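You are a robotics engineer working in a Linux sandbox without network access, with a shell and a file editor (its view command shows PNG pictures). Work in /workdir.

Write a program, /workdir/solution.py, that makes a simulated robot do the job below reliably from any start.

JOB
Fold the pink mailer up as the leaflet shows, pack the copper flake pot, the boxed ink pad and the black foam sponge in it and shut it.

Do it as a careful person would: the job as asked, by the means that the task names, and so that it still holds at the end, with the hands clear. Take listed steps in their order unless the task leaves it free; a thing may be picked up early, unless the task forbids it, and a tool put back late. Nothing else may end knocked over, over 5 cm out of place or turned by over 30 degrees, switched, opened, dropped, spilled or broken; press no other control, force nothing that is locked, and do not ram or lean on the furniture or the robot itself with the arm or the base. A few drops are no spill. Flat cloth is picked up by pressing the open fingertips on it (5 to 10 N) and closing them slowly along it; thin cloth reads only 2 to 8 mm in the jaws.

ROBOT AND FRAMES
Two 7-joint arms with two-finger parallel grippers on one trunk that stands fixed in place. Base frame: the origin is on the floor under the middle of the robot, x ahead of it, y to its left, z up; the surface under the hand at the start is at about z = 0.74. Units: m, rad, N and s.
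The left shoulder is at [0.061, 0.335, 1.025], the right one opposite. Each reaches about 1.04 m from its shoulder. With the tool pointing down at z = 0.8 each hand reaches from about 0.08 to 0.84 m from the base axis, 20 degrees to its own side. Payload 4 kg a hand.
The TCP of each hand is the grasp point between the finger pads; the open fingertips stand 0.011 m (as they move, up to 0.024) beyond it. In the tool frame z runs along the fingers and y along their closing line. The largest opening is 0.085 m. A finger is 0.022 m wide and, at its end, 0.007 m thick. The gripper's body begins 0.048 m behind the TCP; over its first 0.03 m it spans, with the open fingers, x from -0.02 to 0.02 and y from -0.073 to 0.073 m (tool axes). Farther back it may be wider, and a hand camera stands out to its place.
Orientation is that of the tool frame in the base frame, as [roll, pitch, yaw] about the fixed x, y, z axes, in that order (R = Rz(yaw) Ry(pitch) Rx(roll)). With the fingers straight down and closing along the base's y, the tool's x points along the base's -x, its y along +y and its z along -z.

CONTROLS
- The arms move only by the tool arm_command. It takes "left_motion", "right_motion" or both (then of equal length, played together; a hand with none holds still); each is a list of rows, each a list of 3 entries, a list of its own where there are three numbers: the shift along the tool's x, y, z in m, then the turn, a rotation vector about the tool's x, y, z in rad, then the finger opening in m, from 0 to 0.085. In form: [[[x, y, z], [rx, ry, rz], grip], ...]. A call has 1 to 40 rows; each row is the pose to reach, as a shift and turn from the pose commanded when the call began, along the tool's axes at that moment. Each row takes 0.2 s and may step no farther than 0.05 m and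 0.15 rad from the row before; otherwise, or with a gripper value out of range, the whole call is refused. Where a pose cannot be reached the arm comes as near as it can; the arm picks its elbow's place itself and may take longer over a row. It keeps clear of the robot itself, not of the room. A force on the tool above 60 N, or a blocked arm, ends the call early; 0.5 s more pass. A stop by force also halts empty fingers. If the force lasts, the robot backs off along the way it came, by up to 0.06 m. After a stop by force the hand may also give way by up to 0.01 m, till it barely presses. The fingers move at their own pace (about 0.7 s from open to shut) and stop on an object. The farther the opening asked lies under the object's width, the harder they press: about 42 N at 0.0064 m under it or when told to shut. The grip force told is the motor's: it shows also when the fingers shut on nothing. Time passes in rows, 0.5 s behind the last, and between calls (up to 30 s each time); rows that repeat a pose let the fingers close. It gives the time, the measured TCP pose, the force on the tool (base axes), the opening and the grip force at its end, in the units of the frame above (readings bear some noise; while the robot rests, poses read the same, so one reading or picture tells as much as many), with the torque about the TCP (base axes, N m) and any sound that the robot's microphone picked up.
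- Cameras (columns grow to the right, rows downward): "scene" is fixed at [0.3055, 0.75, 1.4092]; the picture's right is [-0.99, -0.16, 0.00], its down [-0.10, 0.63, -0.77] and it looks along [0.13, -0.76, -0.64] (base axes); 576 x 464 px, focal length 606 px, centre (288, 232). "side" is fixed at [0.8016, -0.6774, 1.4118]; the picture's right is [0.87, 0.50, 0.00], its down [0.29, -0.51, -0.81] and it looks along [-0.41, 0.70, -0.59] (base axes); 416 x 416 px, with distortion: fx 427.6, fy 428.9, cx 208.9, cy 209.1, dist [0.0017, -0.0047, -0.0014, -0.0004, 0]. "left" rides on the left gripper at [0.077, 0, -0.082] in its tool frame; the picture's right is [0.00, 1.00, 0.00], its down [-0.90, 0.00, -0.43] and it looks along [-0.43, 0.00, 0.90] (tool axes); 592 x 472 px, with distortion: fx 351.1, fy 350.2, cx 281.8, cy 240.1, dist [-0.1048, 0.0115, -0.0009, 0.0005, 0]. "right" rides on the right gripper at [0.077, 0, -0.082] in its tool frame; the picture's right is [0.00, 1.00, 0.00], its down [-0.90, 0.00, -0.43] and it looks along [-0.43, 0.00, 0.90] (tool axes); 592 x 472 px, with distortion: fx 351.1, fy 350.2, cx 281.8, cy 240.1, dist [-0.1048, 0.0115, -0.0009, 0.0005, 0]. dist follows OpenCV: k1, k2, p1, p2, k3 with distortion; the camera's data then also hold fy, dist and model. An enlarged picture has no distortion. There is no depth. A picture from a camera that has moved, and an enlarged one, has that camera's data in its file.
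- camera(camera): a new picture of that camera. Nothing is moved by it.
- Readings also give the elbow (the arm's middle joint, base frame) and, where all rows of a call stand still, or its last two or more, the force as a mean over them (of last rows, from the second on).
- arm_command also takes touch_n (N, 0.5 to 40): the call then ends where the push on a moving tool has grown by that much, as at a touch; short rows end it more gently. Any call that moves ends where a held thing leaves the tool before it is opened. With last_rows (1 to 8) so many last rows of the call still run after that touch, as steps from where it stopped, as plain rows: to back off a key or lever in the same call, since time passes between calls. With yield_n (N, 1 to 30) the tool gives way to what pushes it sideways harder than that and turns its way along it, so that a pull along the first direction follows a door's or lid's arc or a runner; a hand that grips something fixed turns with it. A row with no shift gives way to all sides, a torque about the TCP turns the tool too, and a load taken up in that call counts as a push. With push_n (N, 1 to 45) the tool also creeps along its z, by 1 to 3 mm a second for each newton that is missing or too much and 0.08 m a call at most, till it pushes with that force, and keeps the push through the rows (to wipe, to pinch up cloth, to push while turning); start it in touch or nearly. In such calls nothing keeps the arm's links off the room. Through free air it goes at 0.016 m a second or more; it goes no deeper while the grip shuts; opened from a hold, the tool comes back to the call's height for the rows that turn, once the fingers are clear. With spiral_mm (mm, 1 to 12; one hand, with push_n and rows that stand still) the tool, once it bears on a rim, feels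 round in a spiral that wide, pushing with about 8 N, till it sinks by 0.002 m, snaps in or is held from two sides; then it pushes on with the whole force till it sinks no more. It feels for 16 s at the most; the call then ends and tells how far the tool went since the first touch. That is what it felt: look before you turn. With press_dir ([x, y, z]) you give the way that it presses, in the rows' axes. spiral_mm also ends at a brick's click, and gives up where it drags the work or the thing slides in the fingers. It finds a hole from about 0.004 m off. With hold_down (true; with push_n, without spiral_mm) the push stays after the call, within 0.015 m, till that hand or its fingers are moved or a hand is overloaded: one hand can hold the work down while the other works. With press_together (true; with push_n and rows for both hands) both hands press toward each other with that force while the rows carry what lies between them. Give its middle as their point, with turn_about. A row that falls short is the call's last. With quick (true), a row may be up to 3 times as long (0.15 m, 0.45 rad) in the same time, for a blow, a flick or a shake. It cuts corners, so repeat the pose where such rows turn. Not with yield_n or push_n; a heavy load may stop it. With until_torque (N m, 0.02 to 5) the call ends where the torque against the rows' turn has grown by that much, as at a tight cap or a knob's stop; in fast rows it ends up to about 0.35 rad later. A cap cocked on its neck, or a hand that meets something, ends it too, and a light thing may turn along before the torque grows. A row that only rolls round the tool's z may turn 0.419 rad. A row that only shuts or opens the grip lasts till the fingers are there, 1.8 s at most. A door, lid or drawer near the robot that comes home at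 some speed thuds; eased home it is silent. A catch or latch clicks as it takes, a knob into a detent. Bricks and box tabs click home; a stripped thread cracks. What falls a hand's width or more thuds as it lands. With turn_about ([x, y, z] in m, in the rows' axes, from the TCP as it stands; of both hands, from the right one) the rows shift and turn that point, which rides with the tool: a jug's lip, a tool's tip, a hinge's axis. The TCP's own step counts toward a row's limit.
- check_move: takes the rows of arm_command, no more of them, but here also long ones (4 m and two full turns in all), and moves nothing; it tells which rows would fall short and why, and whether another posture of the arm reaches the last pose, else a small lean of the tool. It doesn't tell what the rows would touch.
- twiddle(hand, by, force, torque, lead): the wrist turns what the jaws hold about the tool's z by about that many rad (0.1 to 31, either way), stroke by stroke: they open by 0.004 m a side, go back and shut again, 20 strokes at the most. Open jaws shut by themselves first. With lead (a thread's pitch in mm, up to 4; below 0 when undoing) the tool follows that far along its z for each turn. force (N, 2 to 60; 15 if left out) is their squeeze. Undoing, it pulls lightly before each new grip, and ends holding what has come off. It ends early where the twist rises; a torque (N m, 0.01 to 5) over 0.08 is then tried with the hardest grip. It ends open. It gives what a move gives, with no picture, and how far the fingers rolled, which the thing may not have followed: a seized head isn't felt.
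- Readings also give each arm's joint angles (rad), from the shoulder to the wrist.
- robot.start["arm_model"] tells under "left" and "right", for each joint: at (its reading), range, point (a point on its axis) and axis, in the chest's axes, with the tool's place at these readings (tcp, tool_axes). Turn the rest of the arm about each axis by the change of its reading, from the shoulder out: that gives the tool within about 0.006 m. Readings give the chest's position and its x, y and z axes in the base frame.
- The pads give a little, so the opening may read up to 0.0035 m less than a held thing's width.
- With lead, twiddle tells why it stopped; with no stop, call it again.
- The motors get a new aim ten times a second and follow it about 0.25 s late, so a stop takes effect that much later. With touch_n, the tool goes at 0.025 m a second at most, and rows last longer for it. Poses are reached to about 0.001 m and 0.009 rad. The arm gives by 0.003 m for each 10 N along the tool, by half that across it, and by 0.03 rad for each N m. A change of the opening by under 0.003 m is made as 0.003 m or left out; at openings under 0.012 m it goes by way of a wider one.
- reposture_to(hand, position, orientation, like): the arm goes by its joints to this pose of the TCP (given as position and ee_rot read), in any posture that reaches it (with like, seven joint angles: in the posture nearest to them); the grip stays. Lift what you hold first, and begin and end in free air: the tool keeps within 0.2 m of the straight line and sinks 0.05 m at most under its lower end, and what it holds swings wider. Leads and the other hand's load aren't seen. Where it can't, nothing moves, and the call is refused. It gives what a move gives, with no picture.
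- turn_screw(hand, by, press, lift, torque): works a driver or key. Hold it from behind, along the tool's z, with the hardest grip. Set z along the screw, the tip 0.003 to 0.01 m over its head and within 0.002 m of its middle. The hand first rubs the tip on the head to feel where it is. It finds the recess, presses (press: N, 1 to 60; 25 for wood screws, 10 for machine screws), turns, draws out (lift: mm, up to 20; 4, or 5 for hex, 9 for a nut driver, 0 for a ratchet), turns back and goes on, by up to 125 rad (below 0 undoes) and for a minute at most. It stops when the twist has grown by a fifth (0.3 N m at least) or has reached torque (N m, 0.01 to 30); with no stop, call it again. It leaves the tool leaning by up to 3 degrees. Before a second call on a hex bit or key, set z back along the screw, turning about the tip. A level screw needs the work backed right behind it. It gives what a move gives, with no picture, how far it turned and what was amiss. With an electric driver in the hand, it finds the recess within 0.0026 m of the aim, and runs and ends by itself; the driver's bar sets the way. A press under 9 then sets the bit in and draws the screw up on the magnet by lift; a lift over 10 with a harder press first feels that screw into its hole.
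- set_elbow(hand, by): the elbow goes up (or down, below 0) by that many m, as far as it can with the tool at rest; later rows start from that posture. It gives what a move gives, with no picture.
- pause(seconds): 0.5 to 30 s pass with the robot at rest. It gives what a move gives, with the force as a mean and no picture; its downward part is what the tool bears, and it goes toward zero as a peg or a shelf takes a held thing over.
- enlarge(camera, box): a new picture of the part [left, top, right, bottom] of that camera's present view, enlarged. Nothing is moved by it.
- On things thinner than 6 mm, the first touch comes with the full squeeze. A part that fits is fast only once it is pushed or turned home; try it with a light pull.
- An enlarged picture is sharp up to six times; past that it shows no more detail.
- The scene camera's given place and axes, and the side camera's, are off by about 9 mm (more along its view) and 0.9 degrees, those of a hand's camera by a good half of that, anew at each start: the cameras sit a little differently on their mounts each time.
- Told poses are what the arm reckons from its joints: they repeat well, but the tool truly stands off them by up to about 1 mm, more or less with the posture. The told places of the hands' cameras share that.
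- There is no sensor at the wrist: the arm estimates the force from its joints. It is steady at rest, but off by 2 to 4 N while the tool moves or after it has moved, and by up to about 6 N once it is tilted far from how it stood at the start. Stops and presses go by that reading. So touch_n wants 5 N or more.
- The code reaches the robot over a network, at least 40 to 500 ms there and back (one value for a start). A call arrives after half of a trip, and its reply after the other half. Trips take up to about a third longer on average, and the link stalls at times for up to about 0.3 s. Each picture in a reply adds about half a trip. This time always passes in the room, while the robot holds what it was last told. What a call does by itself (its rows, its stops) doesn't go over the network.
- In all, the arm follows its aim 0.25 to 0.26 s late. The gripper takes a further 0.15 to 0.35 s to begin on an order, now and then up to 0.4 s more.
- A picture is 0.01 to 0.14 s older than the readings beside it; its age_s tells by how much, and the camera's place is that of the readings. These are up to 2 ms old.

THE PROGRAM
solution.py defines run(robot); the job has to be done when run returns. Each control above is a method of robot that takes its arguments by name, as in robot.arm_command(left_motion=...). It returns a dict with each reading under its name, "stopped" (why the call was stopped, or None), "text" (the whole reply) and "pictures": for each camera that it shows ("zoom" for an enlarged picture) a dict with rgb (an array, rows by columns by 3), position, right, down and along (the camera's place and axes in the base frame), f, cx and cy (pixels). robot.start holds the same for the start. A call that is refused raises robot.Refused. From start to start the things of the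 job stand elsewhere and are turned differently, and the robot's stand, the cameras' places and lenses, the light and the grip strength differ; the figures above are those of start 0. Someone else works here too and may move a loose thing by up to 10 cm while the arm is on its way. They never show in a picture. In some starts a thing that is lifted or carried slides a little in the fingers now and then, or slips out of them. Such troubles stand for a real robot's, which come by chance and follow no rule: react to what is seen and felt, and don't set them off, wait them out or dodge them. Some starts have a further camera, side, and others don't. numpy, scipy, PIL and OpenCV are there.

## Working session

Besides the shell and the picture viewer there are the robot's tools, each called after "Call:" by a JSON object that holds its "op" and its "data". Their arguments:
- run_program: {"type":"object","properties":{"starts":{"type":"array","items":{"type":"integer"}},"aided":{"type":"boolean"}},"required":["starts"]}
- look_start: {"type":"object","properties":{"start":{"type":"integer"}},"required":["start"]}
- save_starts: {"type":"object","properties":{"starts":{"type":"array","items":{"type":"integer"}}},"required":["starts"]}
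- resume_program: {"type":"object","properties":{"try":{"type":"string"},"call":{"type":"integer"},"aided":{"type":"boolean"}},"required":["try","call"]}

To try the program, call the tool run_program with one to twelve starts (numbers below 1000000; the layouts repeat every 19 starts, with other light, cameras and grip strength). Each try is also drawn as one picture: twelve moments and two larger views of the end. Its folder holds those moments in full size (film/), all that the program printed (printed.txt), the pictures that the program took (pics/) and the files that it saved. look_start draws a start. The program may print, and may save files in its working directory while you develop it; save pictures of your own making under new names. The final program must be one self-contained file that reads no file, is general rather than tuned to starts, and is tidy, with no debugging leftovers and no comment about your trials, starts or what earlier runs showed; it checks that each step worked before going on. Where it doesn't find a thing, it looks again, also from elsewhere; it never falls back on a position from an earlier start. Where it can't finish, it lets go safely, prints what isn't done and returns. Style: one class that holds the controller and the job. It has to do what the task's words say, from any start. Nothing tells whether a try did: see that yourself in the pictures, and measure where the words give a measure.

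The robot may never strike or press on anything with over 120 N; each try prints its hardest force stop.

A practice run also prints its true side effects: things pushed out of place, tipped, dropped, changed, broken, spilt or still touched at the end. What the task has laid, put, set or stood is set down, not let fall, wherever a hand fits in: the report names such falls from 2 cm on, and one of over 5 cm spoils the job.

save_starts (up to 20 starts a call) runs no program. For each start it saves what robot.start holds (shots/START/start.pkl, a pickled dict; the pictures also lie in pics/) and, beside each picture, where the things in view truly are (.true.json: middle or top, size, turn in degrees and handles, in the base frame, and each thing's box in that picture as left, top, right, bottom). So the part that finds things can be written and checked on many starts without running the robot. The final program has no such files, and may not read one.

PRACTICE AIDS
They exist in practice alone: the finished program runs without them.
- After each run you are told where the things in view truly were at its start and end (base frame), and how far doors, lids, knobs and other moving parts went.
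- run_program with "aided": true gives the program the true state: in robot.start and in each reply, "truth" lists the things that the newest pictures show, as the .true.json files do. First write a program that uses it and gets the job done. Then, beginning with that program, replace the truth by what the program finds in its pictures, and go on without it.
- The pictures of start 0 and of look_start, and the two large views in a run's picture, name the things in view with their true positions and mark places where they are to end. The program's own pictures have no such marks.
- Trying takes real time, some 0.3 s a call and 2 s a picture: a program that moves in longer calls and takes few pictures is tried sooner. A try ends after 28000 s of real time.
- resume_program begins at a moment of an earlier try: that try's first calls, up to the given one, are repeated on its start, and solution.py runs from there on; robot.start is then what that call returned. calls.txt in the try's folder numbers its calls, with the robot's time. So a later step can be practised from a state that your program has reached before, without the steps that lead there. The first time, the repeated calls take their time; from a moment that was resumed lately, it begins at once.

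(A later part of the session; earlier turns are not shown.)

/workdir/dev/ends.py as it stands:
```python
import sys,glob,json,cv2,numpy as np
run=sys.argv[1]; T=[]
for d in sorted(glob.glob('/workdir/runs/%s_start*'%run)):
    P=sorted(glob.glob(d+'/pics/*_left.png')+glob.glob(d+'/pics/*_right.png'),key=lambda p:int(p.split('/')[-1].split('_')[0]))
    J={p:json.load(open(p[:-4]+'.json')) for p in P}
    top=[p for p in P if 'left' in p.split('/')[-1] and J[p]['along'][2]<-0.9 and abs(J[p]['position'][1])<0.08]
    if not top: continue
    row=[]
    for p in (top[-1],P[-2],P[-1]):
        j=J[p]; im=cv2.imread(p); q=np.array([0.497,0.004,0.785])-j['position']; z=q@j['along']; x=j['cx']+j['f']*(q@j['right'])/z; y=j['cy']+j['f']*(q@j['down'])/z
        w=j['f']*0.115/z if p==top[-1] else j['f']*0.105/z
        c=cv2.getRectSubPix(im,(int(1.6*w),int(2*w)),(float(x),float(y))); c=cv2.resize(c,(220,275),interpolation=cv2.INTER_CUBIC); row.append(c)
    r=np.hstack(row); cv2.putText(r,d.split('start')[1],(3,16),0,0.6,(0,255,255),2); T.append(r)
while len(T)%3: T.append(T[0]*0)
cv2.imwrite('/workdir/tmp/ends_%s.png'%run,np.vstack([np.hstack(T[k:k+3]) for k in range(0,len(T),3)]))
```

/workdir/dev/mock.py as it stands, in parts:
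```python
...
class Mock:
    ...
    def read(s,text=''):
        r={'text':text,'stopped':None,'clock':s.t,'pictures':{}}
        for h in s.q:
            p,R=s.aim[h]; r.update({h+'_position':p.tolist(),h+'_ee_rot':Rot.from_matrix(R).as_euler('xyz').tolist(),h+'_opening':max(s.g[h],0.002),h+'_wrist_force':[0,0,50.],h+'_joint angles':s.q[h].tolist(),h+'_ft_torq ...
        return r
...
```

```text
truly, at the end (base frame, m): pink mailer middle [0.496, 0.002, 0.741], turned -90.0 degrees; copper flake pot middle [0.519, 0.025, 0.759], turned 2.0 degrees; pink mailer inside top [0.5, 0.002, 0.743], turned -90.0 degrees; boxed ink pad middle [0.467, 0.013, 0.754], turned -88.0 degrees; black foam sponge middle [0.519, -0.03, 0.752]; pink mailer left wall top middle [0.495, 0.092, 0.804], turned to 90.8 degrees (shut 90.0, open 0.0); pink mailer right wall top middle [0.497, -0.089, 0.804], turned to 93.3 degrees (shut 90.0, open 0.0); pink mailer left front ear middle [0.464, 0.091, 0.772], turned to 89.5 degrees (shut 90.0, open 0.0); pink mailer left outer wall middle [0.495, 0.095, 0.773], turned to 89.6 degrees (shut 90.0, open 0.0); pink mailer right front ear middle [0.465, -0.089, 0.772], turned to 89.5 degrees (shut 90.0, open 0.0); pink mailer right outer wall middle [0.497, -0.092, 0.773], turned to 89.6 degrees (shut 90.0, open 0.0); pink mailer left inner wall middle [0.496, 0.088, 0.773], turned to 88.5 degrees (shut 90.0, open 0.0); pink mailer left lid wing middle [0.496, 0.081, 0.78], turned to 95.3 degrees (shut 90.0, open 0.0); pink mailer right inner wall middle [0.497, -0.085, 0.773], turned to 86.0 degrees (shut 90.0, open 0.0); pink mailer right lid wing middle [0.497, -0.078, 0.78], turned to 95.0 degrees (shut 90.0, open 0.0); pink mailer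 left back ear middle [0.526, 0.092, 0.771], turned to 89.5 degrees (shut 90.0, open 0.0)
truly, parts that move: pink mailer right inner wall turns from 90 (shut) to 0 (open) degrees: 0 at the start, 0 to 123.4 on the way, 86 at the end; pink mailer right wall top turns from 90 (shut) to 0 (open) degrees: 0 at the start, 0 to 94.6 on the way, 93.3 at the end; pink mailer right outer wall turns from 90 (shut) to 0 (open) degrees: -0 at the start, -0 to 94.3 on the way, 89.6 at the end; pink mailer left front ear turns from 90 (shut) to 0 (open) degrees: -0 at the start, -34.7 to 172 on the way, 89.5 at the end; pink mailer right front ear turns from 90 (shut) to 0 (open) degrees: -0 at the start, -34.7 to 172 on the way, 89.5 at the end; pink mailer front wall turns from 90 (shut) to 0 (open) degrees: 0 at the start, 0 to 150.3 on the way, 89.2 at the end; pink mailer right back ear turns from 90 (shut) to 0 (open) degrees: 0 at the start, -0.5 to 172 on the way, 89.5 at the end; pink mailer left outer wall turns from 90 (shut) to 0 (open) degrees: -0 at the start, -0.1 to 90.4 on the way, 89.6 at the end
While trying to pack the boxed ink pad: the fingers missed the boxed ink pad
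The mailer is folded, packed and shut.

start 475017: the program ran to its end; ended at 865 s after 410 calls; force stops 0; side effects: none; picture: runs/100_start475017/film.png
truly, at the start (base frame, m): pink mailer middle [0.572, -0.017, 0.741], turned -31.0 degrees; copper flake pot middle [0.463, 0.262, 0.756], turned -11.0 degrees; pink mailer inside top [0.575, -0.014, 0.743], turned -31.0 degrees; boxed ink pad middle [0.509, -0.276, 0.751], turned 86.0 degrees; black foam sponge middle [0.573, -0.272, 0.749]; pink mailer left inner wall middle [0.406, 0.082, 0.741], turned to 0.0 degrees (shut 90.0, open 0.0); pink mailer left back ear middle [0.518, 0.116, 0.741], turned to 0.0 degrees (shut 90.0, open 0.0); pink mailer left wall top middle [0.435, 0.065, 0.741], turned to 0.0 degrees (shut 90.0, open 0.0); pink mailer left outer wall middle [0.465, 0.047, 0.741], turned to -0.0 degrees (shut 90.0, open 0.0); pink mailer left lid wing middle [0.572, 0.187, 0.741], turned to 0.0 degrees (shut 90.0, open 0.0); pink mailer front wall middle [0.528, -0.092, 0.741], turned to 0.0 degrees (shut 90.0, open 0.0); pink mailer right front ear middle [0.627, -0.15, 0.741], turned to -0.0 degrees (shut 90.0, open 0.0); pink mailer left front ear middle [0.429, -0.033, 0.741], turned to -0.0 degrees (shut 90.0, open 0.0); pink mailer back wall middle [0.618, 0.059, 0.741], turned to -0.0 degrees (shut 90.0, open 0.0); pink mailer lid middle [0.662, 0.133, 0.741], turned to -0.0 degrees (shut 90.0, open 0.0); pink mailer right outer wall middle [0.68, -0.081, 0.741], turned to -0.0 degrees (shut 90.0, open 0.0)
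truly, at the end (base frame, m): pink mailer middle [0.502, 0.006, 0.741], turned -90.0 degrees; copper flake pot middle [0.528, 0.028, 0.759], turned -88.0 degrees; pink mailer inside top [0.506, 0.006, 0.743], turned -90.0 degrees; boxed ink pad middle [0.474, 0.016, 0.754], turned -180.0 degrees; black foam sponge middle [0.524, -0.026, 0.752]; pink mailer left wall top middle [0.502, 0.096, 0.804], turned to 93.3 degrees (shut 90.0, open 0.0); pink mailer right wall top middle [0.501, -0.084, 0.804], turned to 93.5 degrees (shut 90.0, open 0.0); pink mailer left front ear middle [0.47, 0.097, 0.772], turned to 89.5 degrees (shut 90.0, open 0.0); pink mailer left outer wall middle [0.502, 0.1, 0.773], turned to 89.6 degrees (shut 90.0, open 0.0); pink mailer left inner wall middle [0.502, 0.093, 0.773], turned to 86.1 degrees (shut 90.0, open 0.0); pink mailer left lid wing middle [0.502, 0.086, 0.781], turned to 96.8 degrees (shut 90.0, open 0.0); pink mailer right front ear middle [0.47, -0.084, 0.772], turned to 89.5 degrees (shut 90.0, open 0.0); pink mailer right outer wall middle [0.501, -0.087, 0.773], turned to 89.6 degrees (shut 90.0, open 0.0); pink mailer left back ear middle [0.533, 0.096, 0.771], turned to 89.5 degrees (shut 90.0, open 0.0); pink mailer right lid wing middle [0.502, -0.074, 0.781], turned to 95.5 degrees (shut 90.0, open 0.0); pink mailer right inner wall middle [0.501, -0.08, 0.773], turned to 85.8 degrees (shut 90.0, open 0.0)
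truly, parts that move: pink mailer left inner wall turns from 90 (shut) to 0 (open) degrees: 0 at the start, 0 to 107.7 on the way, 86.1 at the end; pink mailer left back ear turns from 90 (shut) to 0 (open) degrees: 0 at the start, -1.4 to 172 on the way, 89.5 at the end; pink mailer left wall top turns from 90 (shut) to 0 (open) degrees: 0 at the start, 0 to 99.1 on the way, 93.3 at the end; pink mailer left outer wall turns from 90 (shut) to 0 (open) degrees: -0 at the start, -0.1 to 90.4 on the way, 89.6 at the end; pink mailer left lid wing turns from 90 (shut) to 0 (open) degrees: 0 at the start, -2.4 to 172 on the way, 96.8 at the end; pink mailer front wall turns from 90 (shut) to 0 (open) degrees: 0 at the start, 0 to 150.3 on the way, 89.3 at the end; pink mailer right front ear turns from 90 (shut) to 0 (open) degrees: -0 at the start, -34.8 to 172 on the way, 89.5 at the end; pink mailer left front ear turns from 90 (shut) to 0 (open) degrees: -0 at the start, -34.8 to 172 on the way, 89.5 at the end
The mailer is folded, packed and shut.

start 475018: the program ran to its end; ended at 938 s after 450 calls; force stops 1, the hardest at 60 N; side effects: none; picture: runs/100_start475018/film.png
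truly, at the start (base frame, m): pink mailer middle [0.542, 0.072, 0.741], turned -30.0 degrees; copper flake pot middle [0.409, 0.39, 0.756], turned -69.0 degrees; pink mailer inside top [0.544, 0.075, 0.743], turned -30.0 degrees; boxed ink pad middle [0.438, -0.222, 0.751], turned -151.0 degrees; black foam sponge middle [0.565, -0.289, 0.749]; pink mailer left back ear middle [0.486, 0.204, 0.741], turned to 0.0 degrees (shut 90.0, open 0.0); pink mailer left lid wing middle [0.538, 0.276, 0.741], turned to 0.0 degrees (shut 90.0, open 0.0); pink mailer left outer wall middle [0.433, 0.134, 0.741], turned to -0.0 degrees (shut 90.0, open 0.0); pink mailer back wall middle [0.586, 0.148, 0.741], turned to -0.0 degrees (shut 90.0, open 0.0); pink mailer right front ear middle [0.598, -0.061, 0.741], turned to -0.0 degrees (shut 90.0, open 0.0); pink mailer left wall top middle [0.403, 0.152, 0.741], turned to 0.0 degrees (shut 90.0, open 0.0); pink mailer lid middle [0.629, 0.223, 0.741], turned to -0.0 degrees (shut 90.0, open 0.0); pink mailer left inner wall middle [0.374, 0.169, 0.741], turned to 0.0 degrees (shut 90.0, open 0.0); pink mailer front wall middle [0.498, -0.004, 0.741], turned to 0.0 degrees (shut 90.0, open 0.0); pink mailer left front ear middle [0.399, 0.054, 0.741], turned to -0.0 degrees (shut 90.0, open 0.0); pink mailer tuck flap middle [0.671, 0.294, 0.741], turned to -0.0 degrees (shut 90.0, open 0.0)
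truly, at the end (base frame, m): pink mailer middle [0.504, 0.004, 0.741], turned -88.0 degrees; copper flake pot middle [0.527, 0.029, 0.759], turned -176.0 degrees; pink mailer inside top [0.508, 0.004, 0.743], turned -88.0 degrees; boxed ink pad middle [0.474, 0.016, 0.754], turned -89.0 degrees; black foam sponge middle [0.533, -0.026, 0.752]; pink mailer left wall top middle [0.5, 0.094, 0.804], turned to 90.7 degrees (shut 90.0, open 0.0); pink mailer right wall top middle [0.507, -0.086, 0.804], turned to 93.6 degrees (shut 90.0, open 0.0); pink mailer left front ear middle [0.469, 0.093, 0.772], turned to 89.5 degrees (shut 90.0, open 0.0); pink mailer left outer wall middle [0.5, 0.098, 0.773], turned to 89.6 degrees (shut 90.0, open 0.0); pink mailer right front ear middle [0.475, -0.087, 0.772], turned to 89.5 degrees (shut 90.0, open 0.0); pink mailer left inner wall middle [0.5, 0.09, 0.773], turned to 88.7 degrees (shut 90.0, open 0.0); pink mailer left lid wing middle [0.501, 0.084, 0.78], turned to 94.8 degrees (shut 90.0, open 0.0); pink mailer right outer wall middle [0.507, -0.089, 0.773], turned to 89.6 degrees (shut 90.0, open 0.0); pink mailer left back ear middle [0.531, 0.095, 0.771], turned to 89.5 degrees (shut 90.0, open 0.0); pink mailer right inner wall middle [0.507, -0.082, 0.773], turned to 85.8 degrees (shut 90.0, open 0.0); pink mailer right lid wing middle [0.507, -0.076, 0.78], turned to 94.7 degrees (shut 90.0, open 0.0)
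truly, parts that move: pink mailer left back ear turns from 90 (shut) to 0 (open) degrees: 0 at the start, -1.3 to 172 on the way, 89.5 at the end; pink mailer left lid wing turns from 90 (shut) to 0 (open) degrees: 0 at the start, -2 to 172 on the way, 94.8 at the end; pink mailer left outer wall turns from 90 (shut) to 0 (open) degrees: -0 at the start, -0.1 to 90.4 on the way, 89.6 at the end; pink mailer back wall turns from 90 (shut) to 0 (open) degrees: -0 at the start, -0.1 to 136.7 on the way, 90.9 at the end; pink mailer right front ear turns from 90 (shut) to 0 (open) degrees: -0 at the start, -35.3 to 172 on the way, 89.5 at the end; pink mailer left wall top turns from 90 (shut) to 0 (open) degrees: 0 at the start, 0 to 98.2 on the way, 90.7 at the end; pink mailer lid turns from 90 (shut) to 0 (open) degrees: -0 at the start, -0.6 to 90.3 on the way, 90.3 at the end; pink mailer left inner wall turns from 90 (shut) to 0 (open) degrees: 0 at the start, 0 to 107.7 on the way, 88.7 at the end
While trying to raise the front wall: stopped in row 11 (left hand): the force on the tool passed its limit at 60 N (the readings are from after the stop); the commanded pose is now the measured one
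The mailer is folded, packed and shut.

start 665000: the program ran to its end; ended at 884 s after 410 calls; force stops 0; side effects: none; picture: runs/100_start665000/film.png
truly, at the start (base frame, m): pink mailer middle [0.384, -0.021, 0.741], turned -110.0 degrees; copper flake pot middle [0.35, 0.314, 0.756], turned 162.0 degrees; pink mailer inside top [0.388, -0.022, 0.743], turned -110.0 degrees; boxed ink pad middle [0.294, -0.332, 0.751], turned 137.0 degrees; black foam sponge middle [0.456, -0.275, 0.749]; pink mailer right lid wing middle [0.512, -0.18, 0.741], turned to 0.0 degrees (shut 90.0, open 0.0); pink mailer left back ear middle [0.505, 0.057, 0.741], turned to 0.0 degrees (shut 90.0, open 0.0); pink mailer left wall top middle [0.439, 0.129, 0.741], turned to 0.0 degrees (shut 90.0, open 0.0); pink mailer left inner wall middle [0.451, 0.162, 0.741], turned to 0.0 degrees (shut 90.0, open 0.0); pink mailer left outer wall middle [0.427, 0.097, 0.741], turned to -0.0 degrees (shut 90.0, open 0.0); pink mailer right back ear middle [0.426, -0.158, 0.741], turned to 0.0 degrees (shut 90.0, open 0.0); pink mailer left lid wing middle [0.584, 0.018, 0.741], turned to 0.0 degrees (shut 90.0, open 0.0); pink mailer lid middle [0.548, -0.081, 0.741], turned to -0.0 degrees (shut 90.0, open 0.0); pink mailer tuck flap middle [0.626, -0.109, 0.741], turned to -0.0 degrees (shut 90.0, open 0.0); pink mailer back wall middle [0.467, -0.051, 0.741], turned to -0.0 degrees (shut 90.0, open 0.0); pink mailer right inner wall middle [0.317, -0.203, 0.741], turned to 0.0 degrees (shut 90.0, open 0.0)
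truly, at the end (base frame, m): pink mailer middle [0.501, 0.007, 0.741], turned -90.0 degrees; copper flake pot middle [0.525, 0.031, 0.759], turned 2.0 degrees; pink mailer inside top [0.505, 0.007, 0.743], turned -90.0 degrees; boxed ink pad middle [0.473, 0.018, 0.754], turned -180.0 degrees; black foam sponge middle [0.522, -0.025, 0.752]; pink mailer left wall top middle [0.5, 0.097, 0.804], turned to 93.2 degrees (shut 90.0, open 0.0); pink mailer right wall top middle [0.501, -0.083, 0.804], turned to 93.5 degrees (shut 90.0, open 0.0); pink mailer left front ear middle [0.468, 0.097, 0.772], turned to 89.5 degrees (shut 90.0, open 0.0); pink mailer left outer wall middle [0.5, 0.1, 0.773], turned to 89.6 degrees (shut 90.0, open 0.0); pink mailer left inner wall middle [0.5, 0.093, 0.773], turned to 86.1 degrees (shut 90.0, open 0.0); pink mailer left lid wing middle [0.501, 0.086, 0.779], turned to 96.7 degrees (shut 90.0, open 0.0); pink mailer right front ear middle [0.47, -0.084, 0.772], turned to 89.5 degrees (shut 90.0, open 0.0); pink mailer right outer wall middle [0.501, -0.087, 0.773], turned to 89.6 degrees (shut 90.0, open 0.0); pink mailer left back ear middle [0.531, 0.097, 0.771], turned to 89.5 degrees (shut 90.0, open 0.0); pink mailer right inner wall middle [0.501, -0.08, 0.773], turned to 85.9 degrees (shut 90.0, open 0.0); pink mailer right lid wing middle [0.502, -0.073, 0.779], turned to 94.9 degrees (shut 90.0, open 0.0)
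truly, parts that move: pink mailer right lid wing turns from 90 (shut) to 0 (open) degrees: 0 at the start, -1 to 172 on the way, 94.9 at the end; pink mailer left back ear turns from 90 (shut) to 0 (open) degrees: 0 at the start, -1.3 to 172 on the way, 89.5 at the end; pink mailer left wall top turns from 90 (shut) to 0 (open) degrees: 0 at the start, 0 to 98.1 on the way, 93.2 at the end; pink mailer left inner wall turns from 90 (shut) to 0 (open) degrees: 0 at the start, 0 to 107.7 on the way, 86.1 at the end; pink mailer left outer wall turns from 90 (shut) to 0 (open) degrees: -0 at the start, -0 to 90.4 on the way, 89.6 at the end; pink mailer right back ear turns from 90 (shut) to 0 (open) degrees: 0 at the start, -0.5 to 172 on the way, 89.5 at the end; pink mailer left lid wing turns from 90 (shut) to 0 (open) degrees: 0 at the start, -0.2 to 172 on the way, 96.7 at the end; pink mailer lid turns from 90 (shut) to 0 (open) degrees: -0 at the start, -0.9 to 90.9 on the way, 90.9 at the end
While trying to raise the front wall: out of reach, approached as far as the arm can: row 1 (row 1: joint 6, 7 at its end (1 is at the shoulder); short by 0.026 m and 0.035 rad)
The mailer is folded, packed and shut.

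start 665001: the program ran to its end; ended at 1026 s after 431 calls; force stops 0; side effects: none; picture: runs/100_start665001/film.png
truly, at the start (base frame, m): pink mailer middle [0.463, 0.064, 0.741], turned -85.0 degrees; copper flake pot middle [0.45, 0.391, 0.756], turned -172.0 degrees; pink mailer inside top [0.467, 0.065, 0.743], turned -85.0 degrees; boxed ink pad middle [0.396, -0.233, 0.751], turned 68.0 degrees; black foam sponge middle [0.531, -0.199, 0.749]; pink mailer left back ear middle [0.54, 0.186, 0.741], turned to 0.0 degrees (shut 90.0, open 0.0); pink mailer left outer wall middle [0.453, 0.189, 0.741], turned to -0.0 degrees (shut 90.0, open 0.0); pink mailer left wall top middle [0.45, 0.224, 0.741], turned to 0.0 degrees (shut 90.0, open 0.0); pink mailer left inner wall middle [0.447, 0.258, 0.741], turned to 0.0 degrees (shut 90.0, open 0.0); pink mailer right inner wall middle [0.479, -0.129, 0.741], turned to 0.0 degrees (shut 90.0, open 0.0); pink mailer right wall top middle [0.476, -0.095, 0.741], turned to 0.0 degrees (shut 90.0, open 0.0); pink mailer left lid wing middle [0.628, 0.184, 0.741], turned to 0.0 degrees (shut 90.0, open 0.0); pink mailer back wall middle [0.551, 0.072, 0.741], turned to -0.0 degrees (shut 90.0, open 0.0); pink mailer right outer wall middle [0.473, -0.06, 0.741], turned to -0.0 degrees (shut 90.0, open 0.0); pink mailer left front ear middle [0.367, 0.172, 0.741], turned to -0.0 degrees (shut 90.0, open 0.0); pink mailer right back ear middle [0.559, -0.043, 0.741], turned to 0.0 degrees (shut 90.0, open 0.0)
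truly, at the end (base frame, m): pink mailer middle [0.502, 0.006, 0.741], turned -89.0 degrees; copper flake pot middle [0.523, 0.03, 0.759], turned 93.0 degrees; pink mailer inside top [0.506, 0.006, 0.743], turned -89.0 degrees; boxed ink pad middle [0.475, 0.017, 0.754], turned 91.0 degrees; black foam sponge middle [0.527, -0.024, 0.752]; pink mailer left wall top middle [0.5, 0.096, 0.804], turned to 92.1 degrees (shut 90.0, open 0.0); pink mailer right wall top middle [0.504, -0.084, 0.804], turned to 93.5 degrees (shut 90.0, open 0.0); pink mailer left front ear middle [0.468, 0.096, 0.772], turned to 89.5 degrees (shut 90.0, open 0.0); pink mailer left outer wall middle [0.5, 0.1, 0.773], turned to 89.6 degrees (shut 90.0, open 0.0); pink mailer left inner wall middle [0.5, 0.093, 0.773], turned to 87.2 degrees (shut 90.0, open 0.0); pink mailer left lid wing middle [0.501, 0.085, 0.78], turned to 96.8 degrees (shut 90.0, open 0.0); pink mailer right front ear middle [0.472, -0.085, 0.772], turned to 89.5 degrees (shut 90.0, open 0.0); pink mailer right outer wall middle [0.504, -0.087, 0.773], turned to 89.6 degrees (shut 90.0, open 0.0); pink mailer left back ear middle [0.531, 0.097, 0.771], turned to 89.5 degrees (shut 90.0, open 0.0); pink mailer right inner wall middle [0.503, -0.08, 0.773], turned to 85.8 degrees (shut 90.0, open 0.0); pink mailer right lid wing middle [0.504, -0.073, 0.78], turned to 96.8 degrees (shut 90.0, open 0.0)
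truly, parts that move: pink mailer left back ear turns from 90 (shut) to 0 (open) degrees: 0 at the start, -1.3 to 172 on the way, 89.5 at the end; pink mailer left outer wall turns from 90 (shut) to 0 (open) degrees: -0 at the start, -0 to 90.4 on the way, 89.6 at the end; pink mailer left wall top turns from 90 (shut) to 0 (open) degrees: 0 at the start, 0 to 98.2 on the way, 92.1 at the end; pink mailer left inner wall turns from 90 (shut) to 0 (open) degrees: 0 at the start, 0 to 107.5 on the way, 87.2 at the end; pink mailer right inner wall turns from 90 (shut) to 0 (open) degrees: 0 at the start, 0 to 111.4 on the way, 85.8 at the end; pink mailer right wall top turns from 90 (shut) to 0 (open) degrees: 0 at the start, 0 to 94.9 on the way, 93.5 at the end; pink mailer left lid wing turns from 90 (shut) to 0 (open) degrees: 0 at the start, -0.4 to 172 on the way, 96.8 at the end; pink mailer back wall turns from 90 (shut) to 0 (open) degrees: -0 at the start, -0.1 to 136.3 on the way, 91.2 at the end
While trying to pack the copper flake pot: the fingers missed the copper flake pot
The mailer is folded, packed and shut.

start 665002: the program ran to its end; ended at 860 s after 410 calls; force stops 0; side effects: none; picture: runs/100_start665002/film.png
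truly, at the start (base frame, m): pink mailer middle [0.55, -0.003, 0.741], turned -101.0 degrees; copper flake pot middle [0.427, 0.214, 0.756], turned -142.0 degrees; pink mailer inside top [0.554, -0.004, 0.743], turned -101.0 degrees; boxed ink pad middle [0.495, -0.313, 0.751], turned -121.0 degrees; black foam sponge middle [0.571, -0.321, 0.749]; pink mailer left front ear middle [0.486, 0.126, 0.741], turned to -0.0 degrees (shut 90.0, open 0.0); pink mailer left outer wall middle [0.573, 0.12, 0.741], turned to -0.0 degrees (shut 90.0, open 0.0); pink mailer left wall top middle [0.58, 0.154, 0.741], turned to 0.0 degrees (shut 90.0, open 0.0); pink mailer left inner wall middle [0.586, 0.188, 0.741], turned to 0.0 degrees (shut 90.0, open 0.0); pink mailer right inner wall middle [0.513, -0.194, 0.741], turned to 0.0 degrees (shut 90.0, open 0.0); pink mailer right wall top middle [0.52, -0.16, 0.741], turned to 0.0 degrees (shut 90.0, open 0.0); pink mailer front wall middle [0.464, 0.014, 0.741], turned to 0.0 degrees (shut 90.0, open 0.0); pink mailer left back ear middle [0.656, 0.094, 0.741], turned to 0.0 degrees (shut 90.0, open 0.0); pink mailer right outer wall middle [0.526, -0.126, 0.741], turned to -0.0 degrees (shut 90.0, open 0.0); pink mailer right front ear middle [0.443, -0.1, 0.741], turned to -0.0 degrees (shut 90.0, open 0.0); pink mailer right back ear middle [0.613, -0.132, 0.741], turned to 0.0 degrees (shut 90.0, open 0.0)
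truly, at the end (base frame, m): pink mailer middle [0.494, 0.004, 0.741], turned -89.0 degrees; copper flake pot middle [0.516, 0.028, 0.759], turned 89.0 degrees; pink mailer inside top [0.498, 0.004, 0.743], turned -89.0 degrees; boxed ink pad middle [0.467, 0.014, 0.754], turned -87.0 degrees; black foam sponge middle [0.52, -0.027, 0.752]; pink mailer left wall top middle [0.492, 0.094, 0.804], turned to 93.1 degrees (shut 90.0, open 0.0); pink mailer right wall top middle [0.495, -0.086, 0.804], turned to 93.7 degrees (shut 90.0, open 0.0); pink mailer left front ear middle [0.46, 0.093, 0.772], turned to 89.5 degrees (shut 90.0, open 0.0); pink mailer left outer wall middle [0.492, 0.097, 0.773], turned to 89.6 degrees (shut 90.0, open 0.0); pink mailer right front ear middle [0.463, -0.087, 0.772], turned to 89.5 degrees (shut 90.0, open 0.0); pink mailer left lid wing middle [0.492, 0.084, 0.781], turned to 95.8 degrees (shut 90.0, open 0.0); pink mailer left inner wall middle [0.492, 0.09, 0.773], turned to 86.3 degrees (shut 90.0, open 0.0); pink mailer right outer wall middle [0.495, -0.09, 0.773], turned to 89.6 degrees (shut 90.0, open 0.0); pink mailer left back ear middle [0.523, 0.095, 0.771], turned to 89.5 degrees (shut 90.0, open 0.0); pink mailer right lid wing middle [0.495, -0.076, 0.781], turned to 95.0 degrees (shut 90.0, open 0.0); pink mailer right inner wall middle [0.495, -0.082, 0.773], turned to 85.7 degrees (shut 90.0, open 0.0)
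truly, parts that move: pink mailer left front ear turns from 90 (shut) to 0 (open) degrees: -0 at the start, -34.4 to 172 on the way, 89.5 at the end; pink mailer left outer wall turns from 90 (shut) to 0 (open) degrees: -0 at the start, -0 to 90.4 on the way, 89.6 at the end; pink mailer left wall top turns from 90 (shut) to 0 (open) degrees: 0 at the start, 0 to 98.1 on the way, 93.1 at the end; pink mailer left inner wall turns from 90 (shut) to 0 (open) degrees: 0 at the start, 0 to 107.7 on the way, 86.3 at the end; pink mailer right inner wall turns from 90 (shut) to 0 (open) degrees: 0 at the start, 0 to 122.9 on the way, 85.7 at the end; pink mailer right wall top turns from 90 (shut) to 0 (open) degrees: 0 at the start, 0 to 94.9 on the way, 93.7 at the end; pink mailer front wall turns from 90 (shut) to 0 (open) degrees: 0 at the start, 0 to 150.1 on the way, 89.2 at the end; pink mailer left back ear turns from 90 (shut) to 0 (open) degrees: 0 at the start, -1.3 to 172 on the way, 89.5 at the end
The mailer is folded, packed and shut.

start 665003: the program ran to its end; ended at 1005 s after 408 calls; force stops 0; side effects: none; picture: runs/100_start665003/film.png
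truly, at the start (base frame, m): pink mailer middle [0.559, 0.118, 0.741], turned -58.0 degrees; copper flake pot middle [0.495, 0.442, 0.756], turned -146.0 degrees; pink mailer inside top [0.562, 0.12, 0.743], turned -58.0 degrees; boxed ink pad middle [0.51, -0.199, 0.751], turned 105.0 degrees; black foam sponge middle [0.592, -0.24, 0.749]; pink mailer left inner wall middle [0.457, 0.283, 0.741], turned to 0.0 degrees (shut 90.0, open 0.0); pink mailer left wall top middle [0.475, 0.254, 0.741], turned to 0.0 degrees (shut 90.0, open 0.0); pink mailer left outer wall middle [0.493, 0.224, 0.741], turned to -0.0 degrees (shut 90.0, open 0.0); pink mailer left back ear middle [0.572, 0.261, 0.741], turned to 0.0 degrees (shut 90.0, open 0.0); pink mailer left front ear middle [0.425, 0.17, 0.741], turned to -0.0 degrees (shut 90.0, open 0.0); pink mailer left lid wing middle [0.652, 0.299, 0.741], turned to 0.0 degrees (shut 90.0, open 0.0); pink mailer right front ear middle [0.545, -0.025, 0.741], turned to -0.0 degrees (shut 90.0, open 0.0); pink mailer back wall middle [0.634, 0.164, 0.741], turned to -0.0 degrees (shut 90.0, open 0.0); pink mailer front wall middle [0.484, 0.072, 0.741], turned to 0.0 degrees (shut 90.0, open 0.0); pink mailer lid middle [0.707, 0.21, 0.741], turned to -0.0 degrees (shut 90.0, open 0.0); pink mailer right wall top middle [0.643, -0.018, 0.741], turned to 0.0 degrees (shut 90.0, open 0.0)
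truly, at the end (base frame, m): pink mailer middle [0.497, 0.004, 0.741], turned -90.0 degrees; copper flake pot middle [0.521, 0.027, 0.759], turned -178.0 degrees; pink mailer inside top [0.501, 0.004, 0.743], turned -90.0 degrees; boxed ink pad middle [0.469, 0.015, 0.754], turned -179.0 degrees; black foam sponge middle [0.517, -0.026, 0.752]; pink mailer left wall top middle [0.496, 0.094, 0.805], turned to 90.0 degrees (shut 90.0, open 0.0); pink mailer right wall top middle [0.497, -0.086, 0.804], turned to 92.9 degrees (shut 90.0, open 0.0); pink mailer left front ear middle [0.464, 0.094, 0.772], turned to 89.5 degrees (shut 90.0, open 0.0); pink mailer left outer wall middle [0.496, 0.097, 0.773], turned to 89.6 degrees (shut 90.0, open 0.0); pink mailer right front ear middle [0.465, -0.086, 0.772], turned to 89.5 degrees (shut 90.0, open 0.0); pink mailer left inner wall middle [0.496, 0.09, 0.774], turned to 89.3 degrees (shut 90.0, open 0.0); pink mailer right outer wall middle [0.497, -0.09, 0.773], turned to 89.6 degrees (shut 90.0, open 0.0); pink mailer left lid wing middle [0.497, 0.083, 0.781], turned to 98.0 degrees (shut 90.0, open 0.0); pink mailer right inner wall middle [0.497, -0.082, 0.773], turned to 86.4 degrees (shut 90.0, open 0.0); pink mailer right lid wing middle [0.498, -0.075, 0.78], turned to 97.0 degrees (shut 90.0, open 0.0); pink mailer left back ear middle [0.527, 0.094, 0.771], turned to 89.5 degrees (shut 90.0, open 0.0)
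truly, parts that move: pink mailer left inner wall turns from 90 (shut) to 0 (open) degrees: 0 at the start, 0 to 106.9 on the way, 89.3 at the end; pink mailer left wall top turns from 90 (shut) to 0 (open) degrees: 0 at the start, 0 to 98.4 on the way, 90 at the end; pink mailer left outer wall turns from 90 (shut) to 0 (open) degrees: -0 at the start, -0.1 to 90.4 on the way, 89.6 at the end; pink mailer left back ear turns from 90 (shut) to 0 (open) degrees: 0 at the start, -1.3 to 172 on the way, 89.5 at the end; pink mailer left front ear turns from 90 (shut) to 0 (open) degrees: -0 at the start, -34.5 to 172 on the way, 89.5 at the end; pink mailer left lid wing turns from 90 (shut) to 0 (open) degrees: 0 at the start, 0 to 172 on the way, 98 at the end; pink mailer right front ear turns from 90 (shut) to 0 (open) degrees: -0 at the start, -34.5 to 172 on the way, 89.5 at the end; pink mailer back wall turns from 90 (shut) to 0 (open) degrees: -0 at the start, -0.3 to 136.4 on the way, 91 at the end
The mailer is folded, packed and shut.
```

```bash
cd /workdir && diff solution.py dev/final_100.py && echo SAME && wc -l solution.py && python3 dev/ends.py 100 && ls -la tmp/ends_100.png && python3 -c "import ast;ast.parse(open('solution.py').read());print('parses')"
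```

```text
SAME
1206 solution.py
-rw-r--r-- 1 agent agent 2623202 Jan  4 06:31 tmp/ends_100.png
parses
```

```bash
cd /workdir && grep -nE "open\(|imwrite|imread|pickle|truth|\.save|np\.load|debug|DEBUG|TODO|trial|import " solution.py | head -40; echo ---; grep -nE "^class |^def " solution.py; echo ---; grep -n "print(" solution.py
```

```text
8:import re
9:from contextlib import suppress
10:from functools import partial
11:from itertools import product
13:import cv2
14:import numpy as np
15:from scipy.optimize import least_squares
16:from scipy.spatial.transform import Rotation
---
34:def rot(axis, degrees):
38:def blank_panels():
74:def panel_frame(name, folds):
84:def tool(s, yaw, out=0.0, back=0.0):
89:def finger_length(grip):
95:def finger_reach(turn, grip, way):
105:def mailer_corners(x, y, heading, folds):
112:def read_picture(picture):
130:def remounted(view, mount):
135:def project(view, points):
140:def sample(view, layer, pixels):
144:def plan(view, layer, corner, shape, cell, height=0.0):
150:def outline_points(pixels):
169:def match_outline(view, corners, reach):
196:def fit_outline(scene, values, spreads, reaches):
218:def search_mailer(views, near, folds, headings):
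238:def coverage(views, place, folds):
250:def better_folds(views, place, folds):
266:def find_things(view):
300:def free_table(views, place):
309:class Job:
1205:def run(robot):
---
568:                print(f"While looking for the flat blank: {trouble}")
1074:            print(f"The tabs of the {HAND[s]} side wall were not heard to click home.")
1184:                print(f"While trying to {name}: {trouble}")
1198:            print("The mailer is folded, packed and shut.")
1202:            print(f"Stopped: {trouble}. Not done: " + "; ".join(step[0] for step in steps))
```

View /workdir/tmp/ends_100.png

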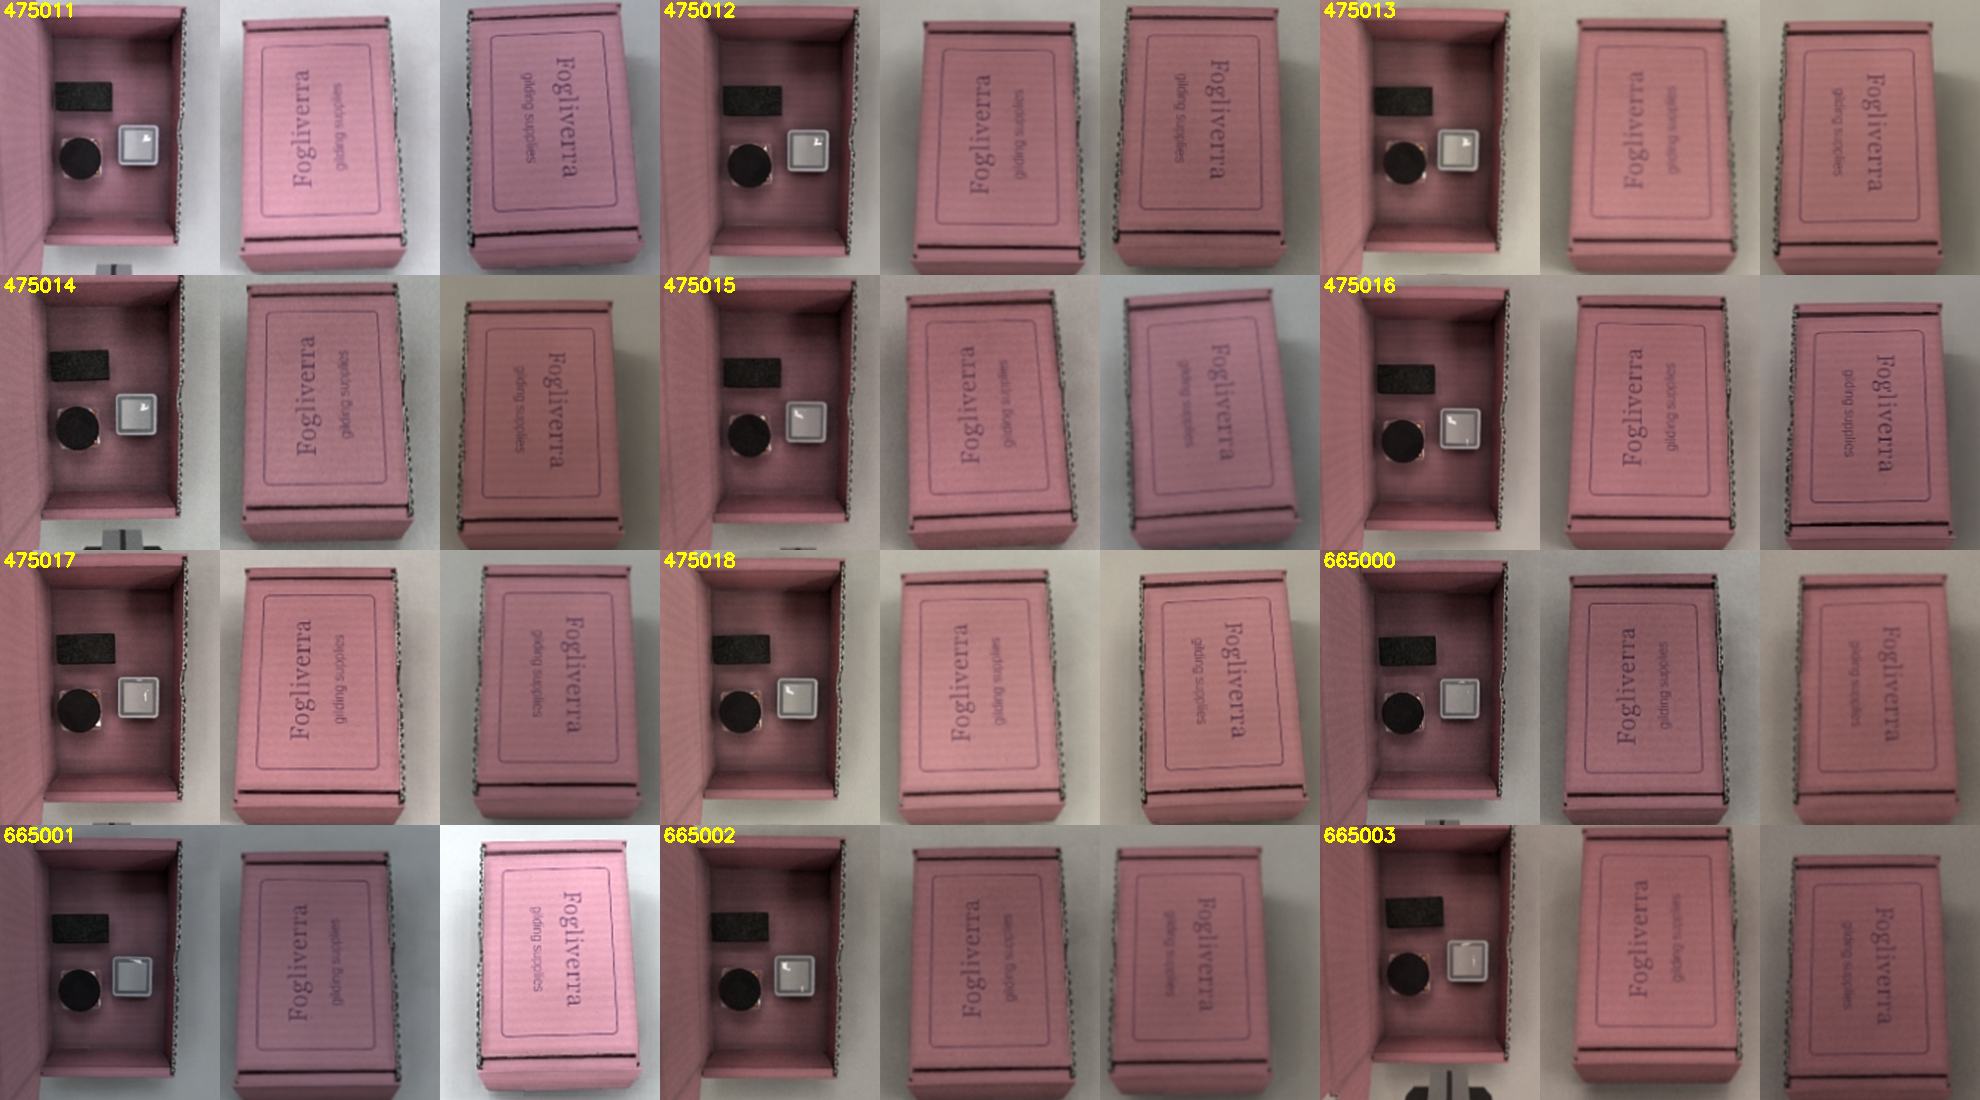

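```bash
cd /workdir && cat dev/ends.py; ls; sed -n 1,32p solution.py; echo ...; sed -n 1165,1206p solution.py
```

```text
import sys,glob,json,cv2,numpy as np
run=sys.argv[1]; T=[]
for d in sorted(glob.glob('/workdir/runs/%s_start*'%run)):
    P=sorted(glob.glob(d+'/pics/*_left.png')+glob.glob(d+'/pics/*_right.png'),key=lambda p:int(p.split('/')[-1].split('_')[0]))
    J={p:json.load(open(p[:-4]+'.json')) for p in P}
    top=[p for p in P if 'left' in p.split('/')[-1] and J[p]['along'][2]<-0.9 and abs(J[p]['position'][1])<0.08]
    if not top: continue
    row=[]
    for p in (top[-1],P[-2],P[-1]):
        j=J[p]; im=cv2.imread(p); q=np.array([0.497,0.004,0.785])-j['position']; z=q@j['along']; x=j['cx']+j['f']*(q@j['right'])/z; y=j['cy']+j['f']*(q@j['down'])/z
        w=j['f']*0.115/z if p==top[-1] else j['f']*0.105/z
        c=cv2.getRectSubPix(im,(int(1.6*w),int(2*w)),(float(x),float(y))); c=cv2.resize(c,(220,275),interpolation=cv2.INTER_CUBIC); row.append(c)
    r=np.hstack(row); cv2.putText(r,d.split('start')[1],(3,16),0,0.6,(0,255,255),2); T.append(r)
while len(T)%3: T.append(T[0]*0)
cv2.imwrite('/workdir/tmp/ends_%s.png'%run,np.vstack([np.hstack(T[k:k+3]) for k in range(0,len(T),3)]))
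__pycache__
dev
pics
runs
shots
solution.py
start0
tmp
"""Fold the pink mailer, pack the pot, the sponge and the ink pad in it, and shut it.

The hands' cameras fit a model of the blank to its pink outline, which gives its
place and the angle of every crease. One hand holds the card while the other
folds it, far enough past square that it springs back to square. Every step is
measured afterwards and done again if it fell short.
"""
import re
from contextlib import suppress
from functools import partial
from itertools import product

import cv2
import numpy as np
from scipy.optimize import least_squares
from scipy.spatial.transform import Rotation

A = np.array
DOWN = np.diag([-1.0, 1.0, -1.0])
LEFT, RIGHT = 1, -1
HAND = {LEFT: "left", RIGHT: "right"}
OPEN = 0.085
CARD = 0.003
TABLE = 0.74
BENCH = A([0.49, 0.0, TABLE])  # where both arms reach every fold
POT, INK_PAD, SPONGE = "copper flake pot", "boxed ink pad", "black foam sponge"
# kind -> its place in the mailer, its length and width, the lean that keeps the hand off the open lid
GOODS = {POT: ((0.027, 0.024), 0.037, 0.037, 15),
         SPONGE: ((0.024, -0.031), 0.05, 0.024, 15),
         INK_PAD: ((-0.024, 0.012), 0.035, 0.035, 0)}
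FLOOR = (110, 170)  # the mailer's floor, in millimetres

...
                yield f"fold the {HAND[s]} {wall} ear", partial(fold, s), {(wall + " ear", s): 90}
        for s in (RIGHT, LEFT):
            rolled = {"front": 89, "back": 88, ("outer", s): 90, ("top", s): 89, ("inner", s): 91}
            yield f"roll the {HAND[s]} side wall", partial(self.fold_side, s), rolled
        for kind in GOODS:
            yield "pack the " + kind, partial(self.pack, kind), {}, partial(self.is_packed, kind)
        yield "fold the tuck flap and the right wing", self.fold_tuck_and_wing, {"tuck": 52, ("wing", RIGHT): 98}
        yield "fold the left wing", self.fold_last_wing, {("wing", LEFT): 98}
        shut = {"back": 89, "lid": 90, "tuck": 89, ("wing", LEFT): 95, ("wing", RIGHT): 95}
        yield "shut the lid", self.shut_lid, shut, lambda: self.folds["back"] + self.folds["lid"] > 175

    def attempt(self, name, action, folds, check=lambda: True):
        """Do a step, look whether it worked, and do it again if not."""
        for _ in range(4):
            try:
                self.settle_arms()
                action()
                self.locate(folds)
            except self.troubles as trouble:
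                print(f"While trying to {name}: {trouble}")
                self.back_off()
                self.locate(folds)
            if all(np.sign(fold) * (fold - self.folds[panel]) < 11 for panel, fold in folds.items()) and check():
                return
        raise RuntimeError("could not " + name)

    def run(self):
        steps = list(self.steps())
        try:
            self.survey()
            while steps:
                self.attempt(*steps[0])
                del steps[0]
            print("The mailer is folded, packed and shut.")
        except self.troubles as trouble:
            with suppress(*self.troubles):
                self.back_off()
            print(f"Stopped: {trouble}. Not done: " + "; ".join(step[0] for step in steps))


def run(robot):
    Job(robot).run()
```

```bash
cd /workdir && for d in runs/100_start*; do echo "== $d"; cat $d/printed.txt | cut -c1-220; done; ls runs/100_start475011; ls -d runs/09[4-9]_* runs/1* | sed 's/_.*//' | sort | uniq -c
```

```text
== runs/100_start475011
While trying to crease the front wall: stopped in row 14 (left hand): the force on the tool passed its limit at 60 N (the readings are from after the stop); the commanded pose is now the measured one
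The mailer is folded, packed and shut.
== runs/100_start475012
The mailer is folded, packed and shut.
== runs/100_start475013
The mailer is folded, packed and shut.
== runs/100_start475014
The mailer is folded, packed and shut.
== runs/100_start475015
While trying to pack the boxed ink pad: stopped in row 10 (right hand): the held thing left the tool; the commanded pose is now the measured one
The mailer is folded, packed and shut.
== runs/100_start475016
While trying to pack the boxed ink pad: the fingers missed the boxed ink pad
The mailer is folded, packed and shut.
== runs/100_start475017
The mailer is folded, packed and shut.
== runs/100_start475018
While trying to raise the front wall: stopped in row 11 (left hand): the force on the tool passed its limit at 60 N (the readings are from after the stop); the commanded pose is now the measured one
The mailer is folded, packed and shut.
== runs/100_start665000
While trying to raise the front wall: out of reach, approached as far as the arm can: row 1 (row 1: joint 6, 7 at its end (1 is at the shoulder); short by 0.026 m and 0.035 rad)
The mailer is folded, packed and shut.
== runs/100_start665001
While trying to pack the copper flake pot: the fingers missed the copper flake pot
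The mailer is folded, packed and shut.
== runs/100_start665002
The mailer is folded, packed and shut.
== runs/100_start665003
The mailer is folded, packed and shut.
calls.txt
film
film.png
pics
printed.txt
solution.py
      1 runs/094
      1 runs/095
      4 runs/096
     12 runs/097
      1 runs/098
      1 runs/099
     12 runs/100
```

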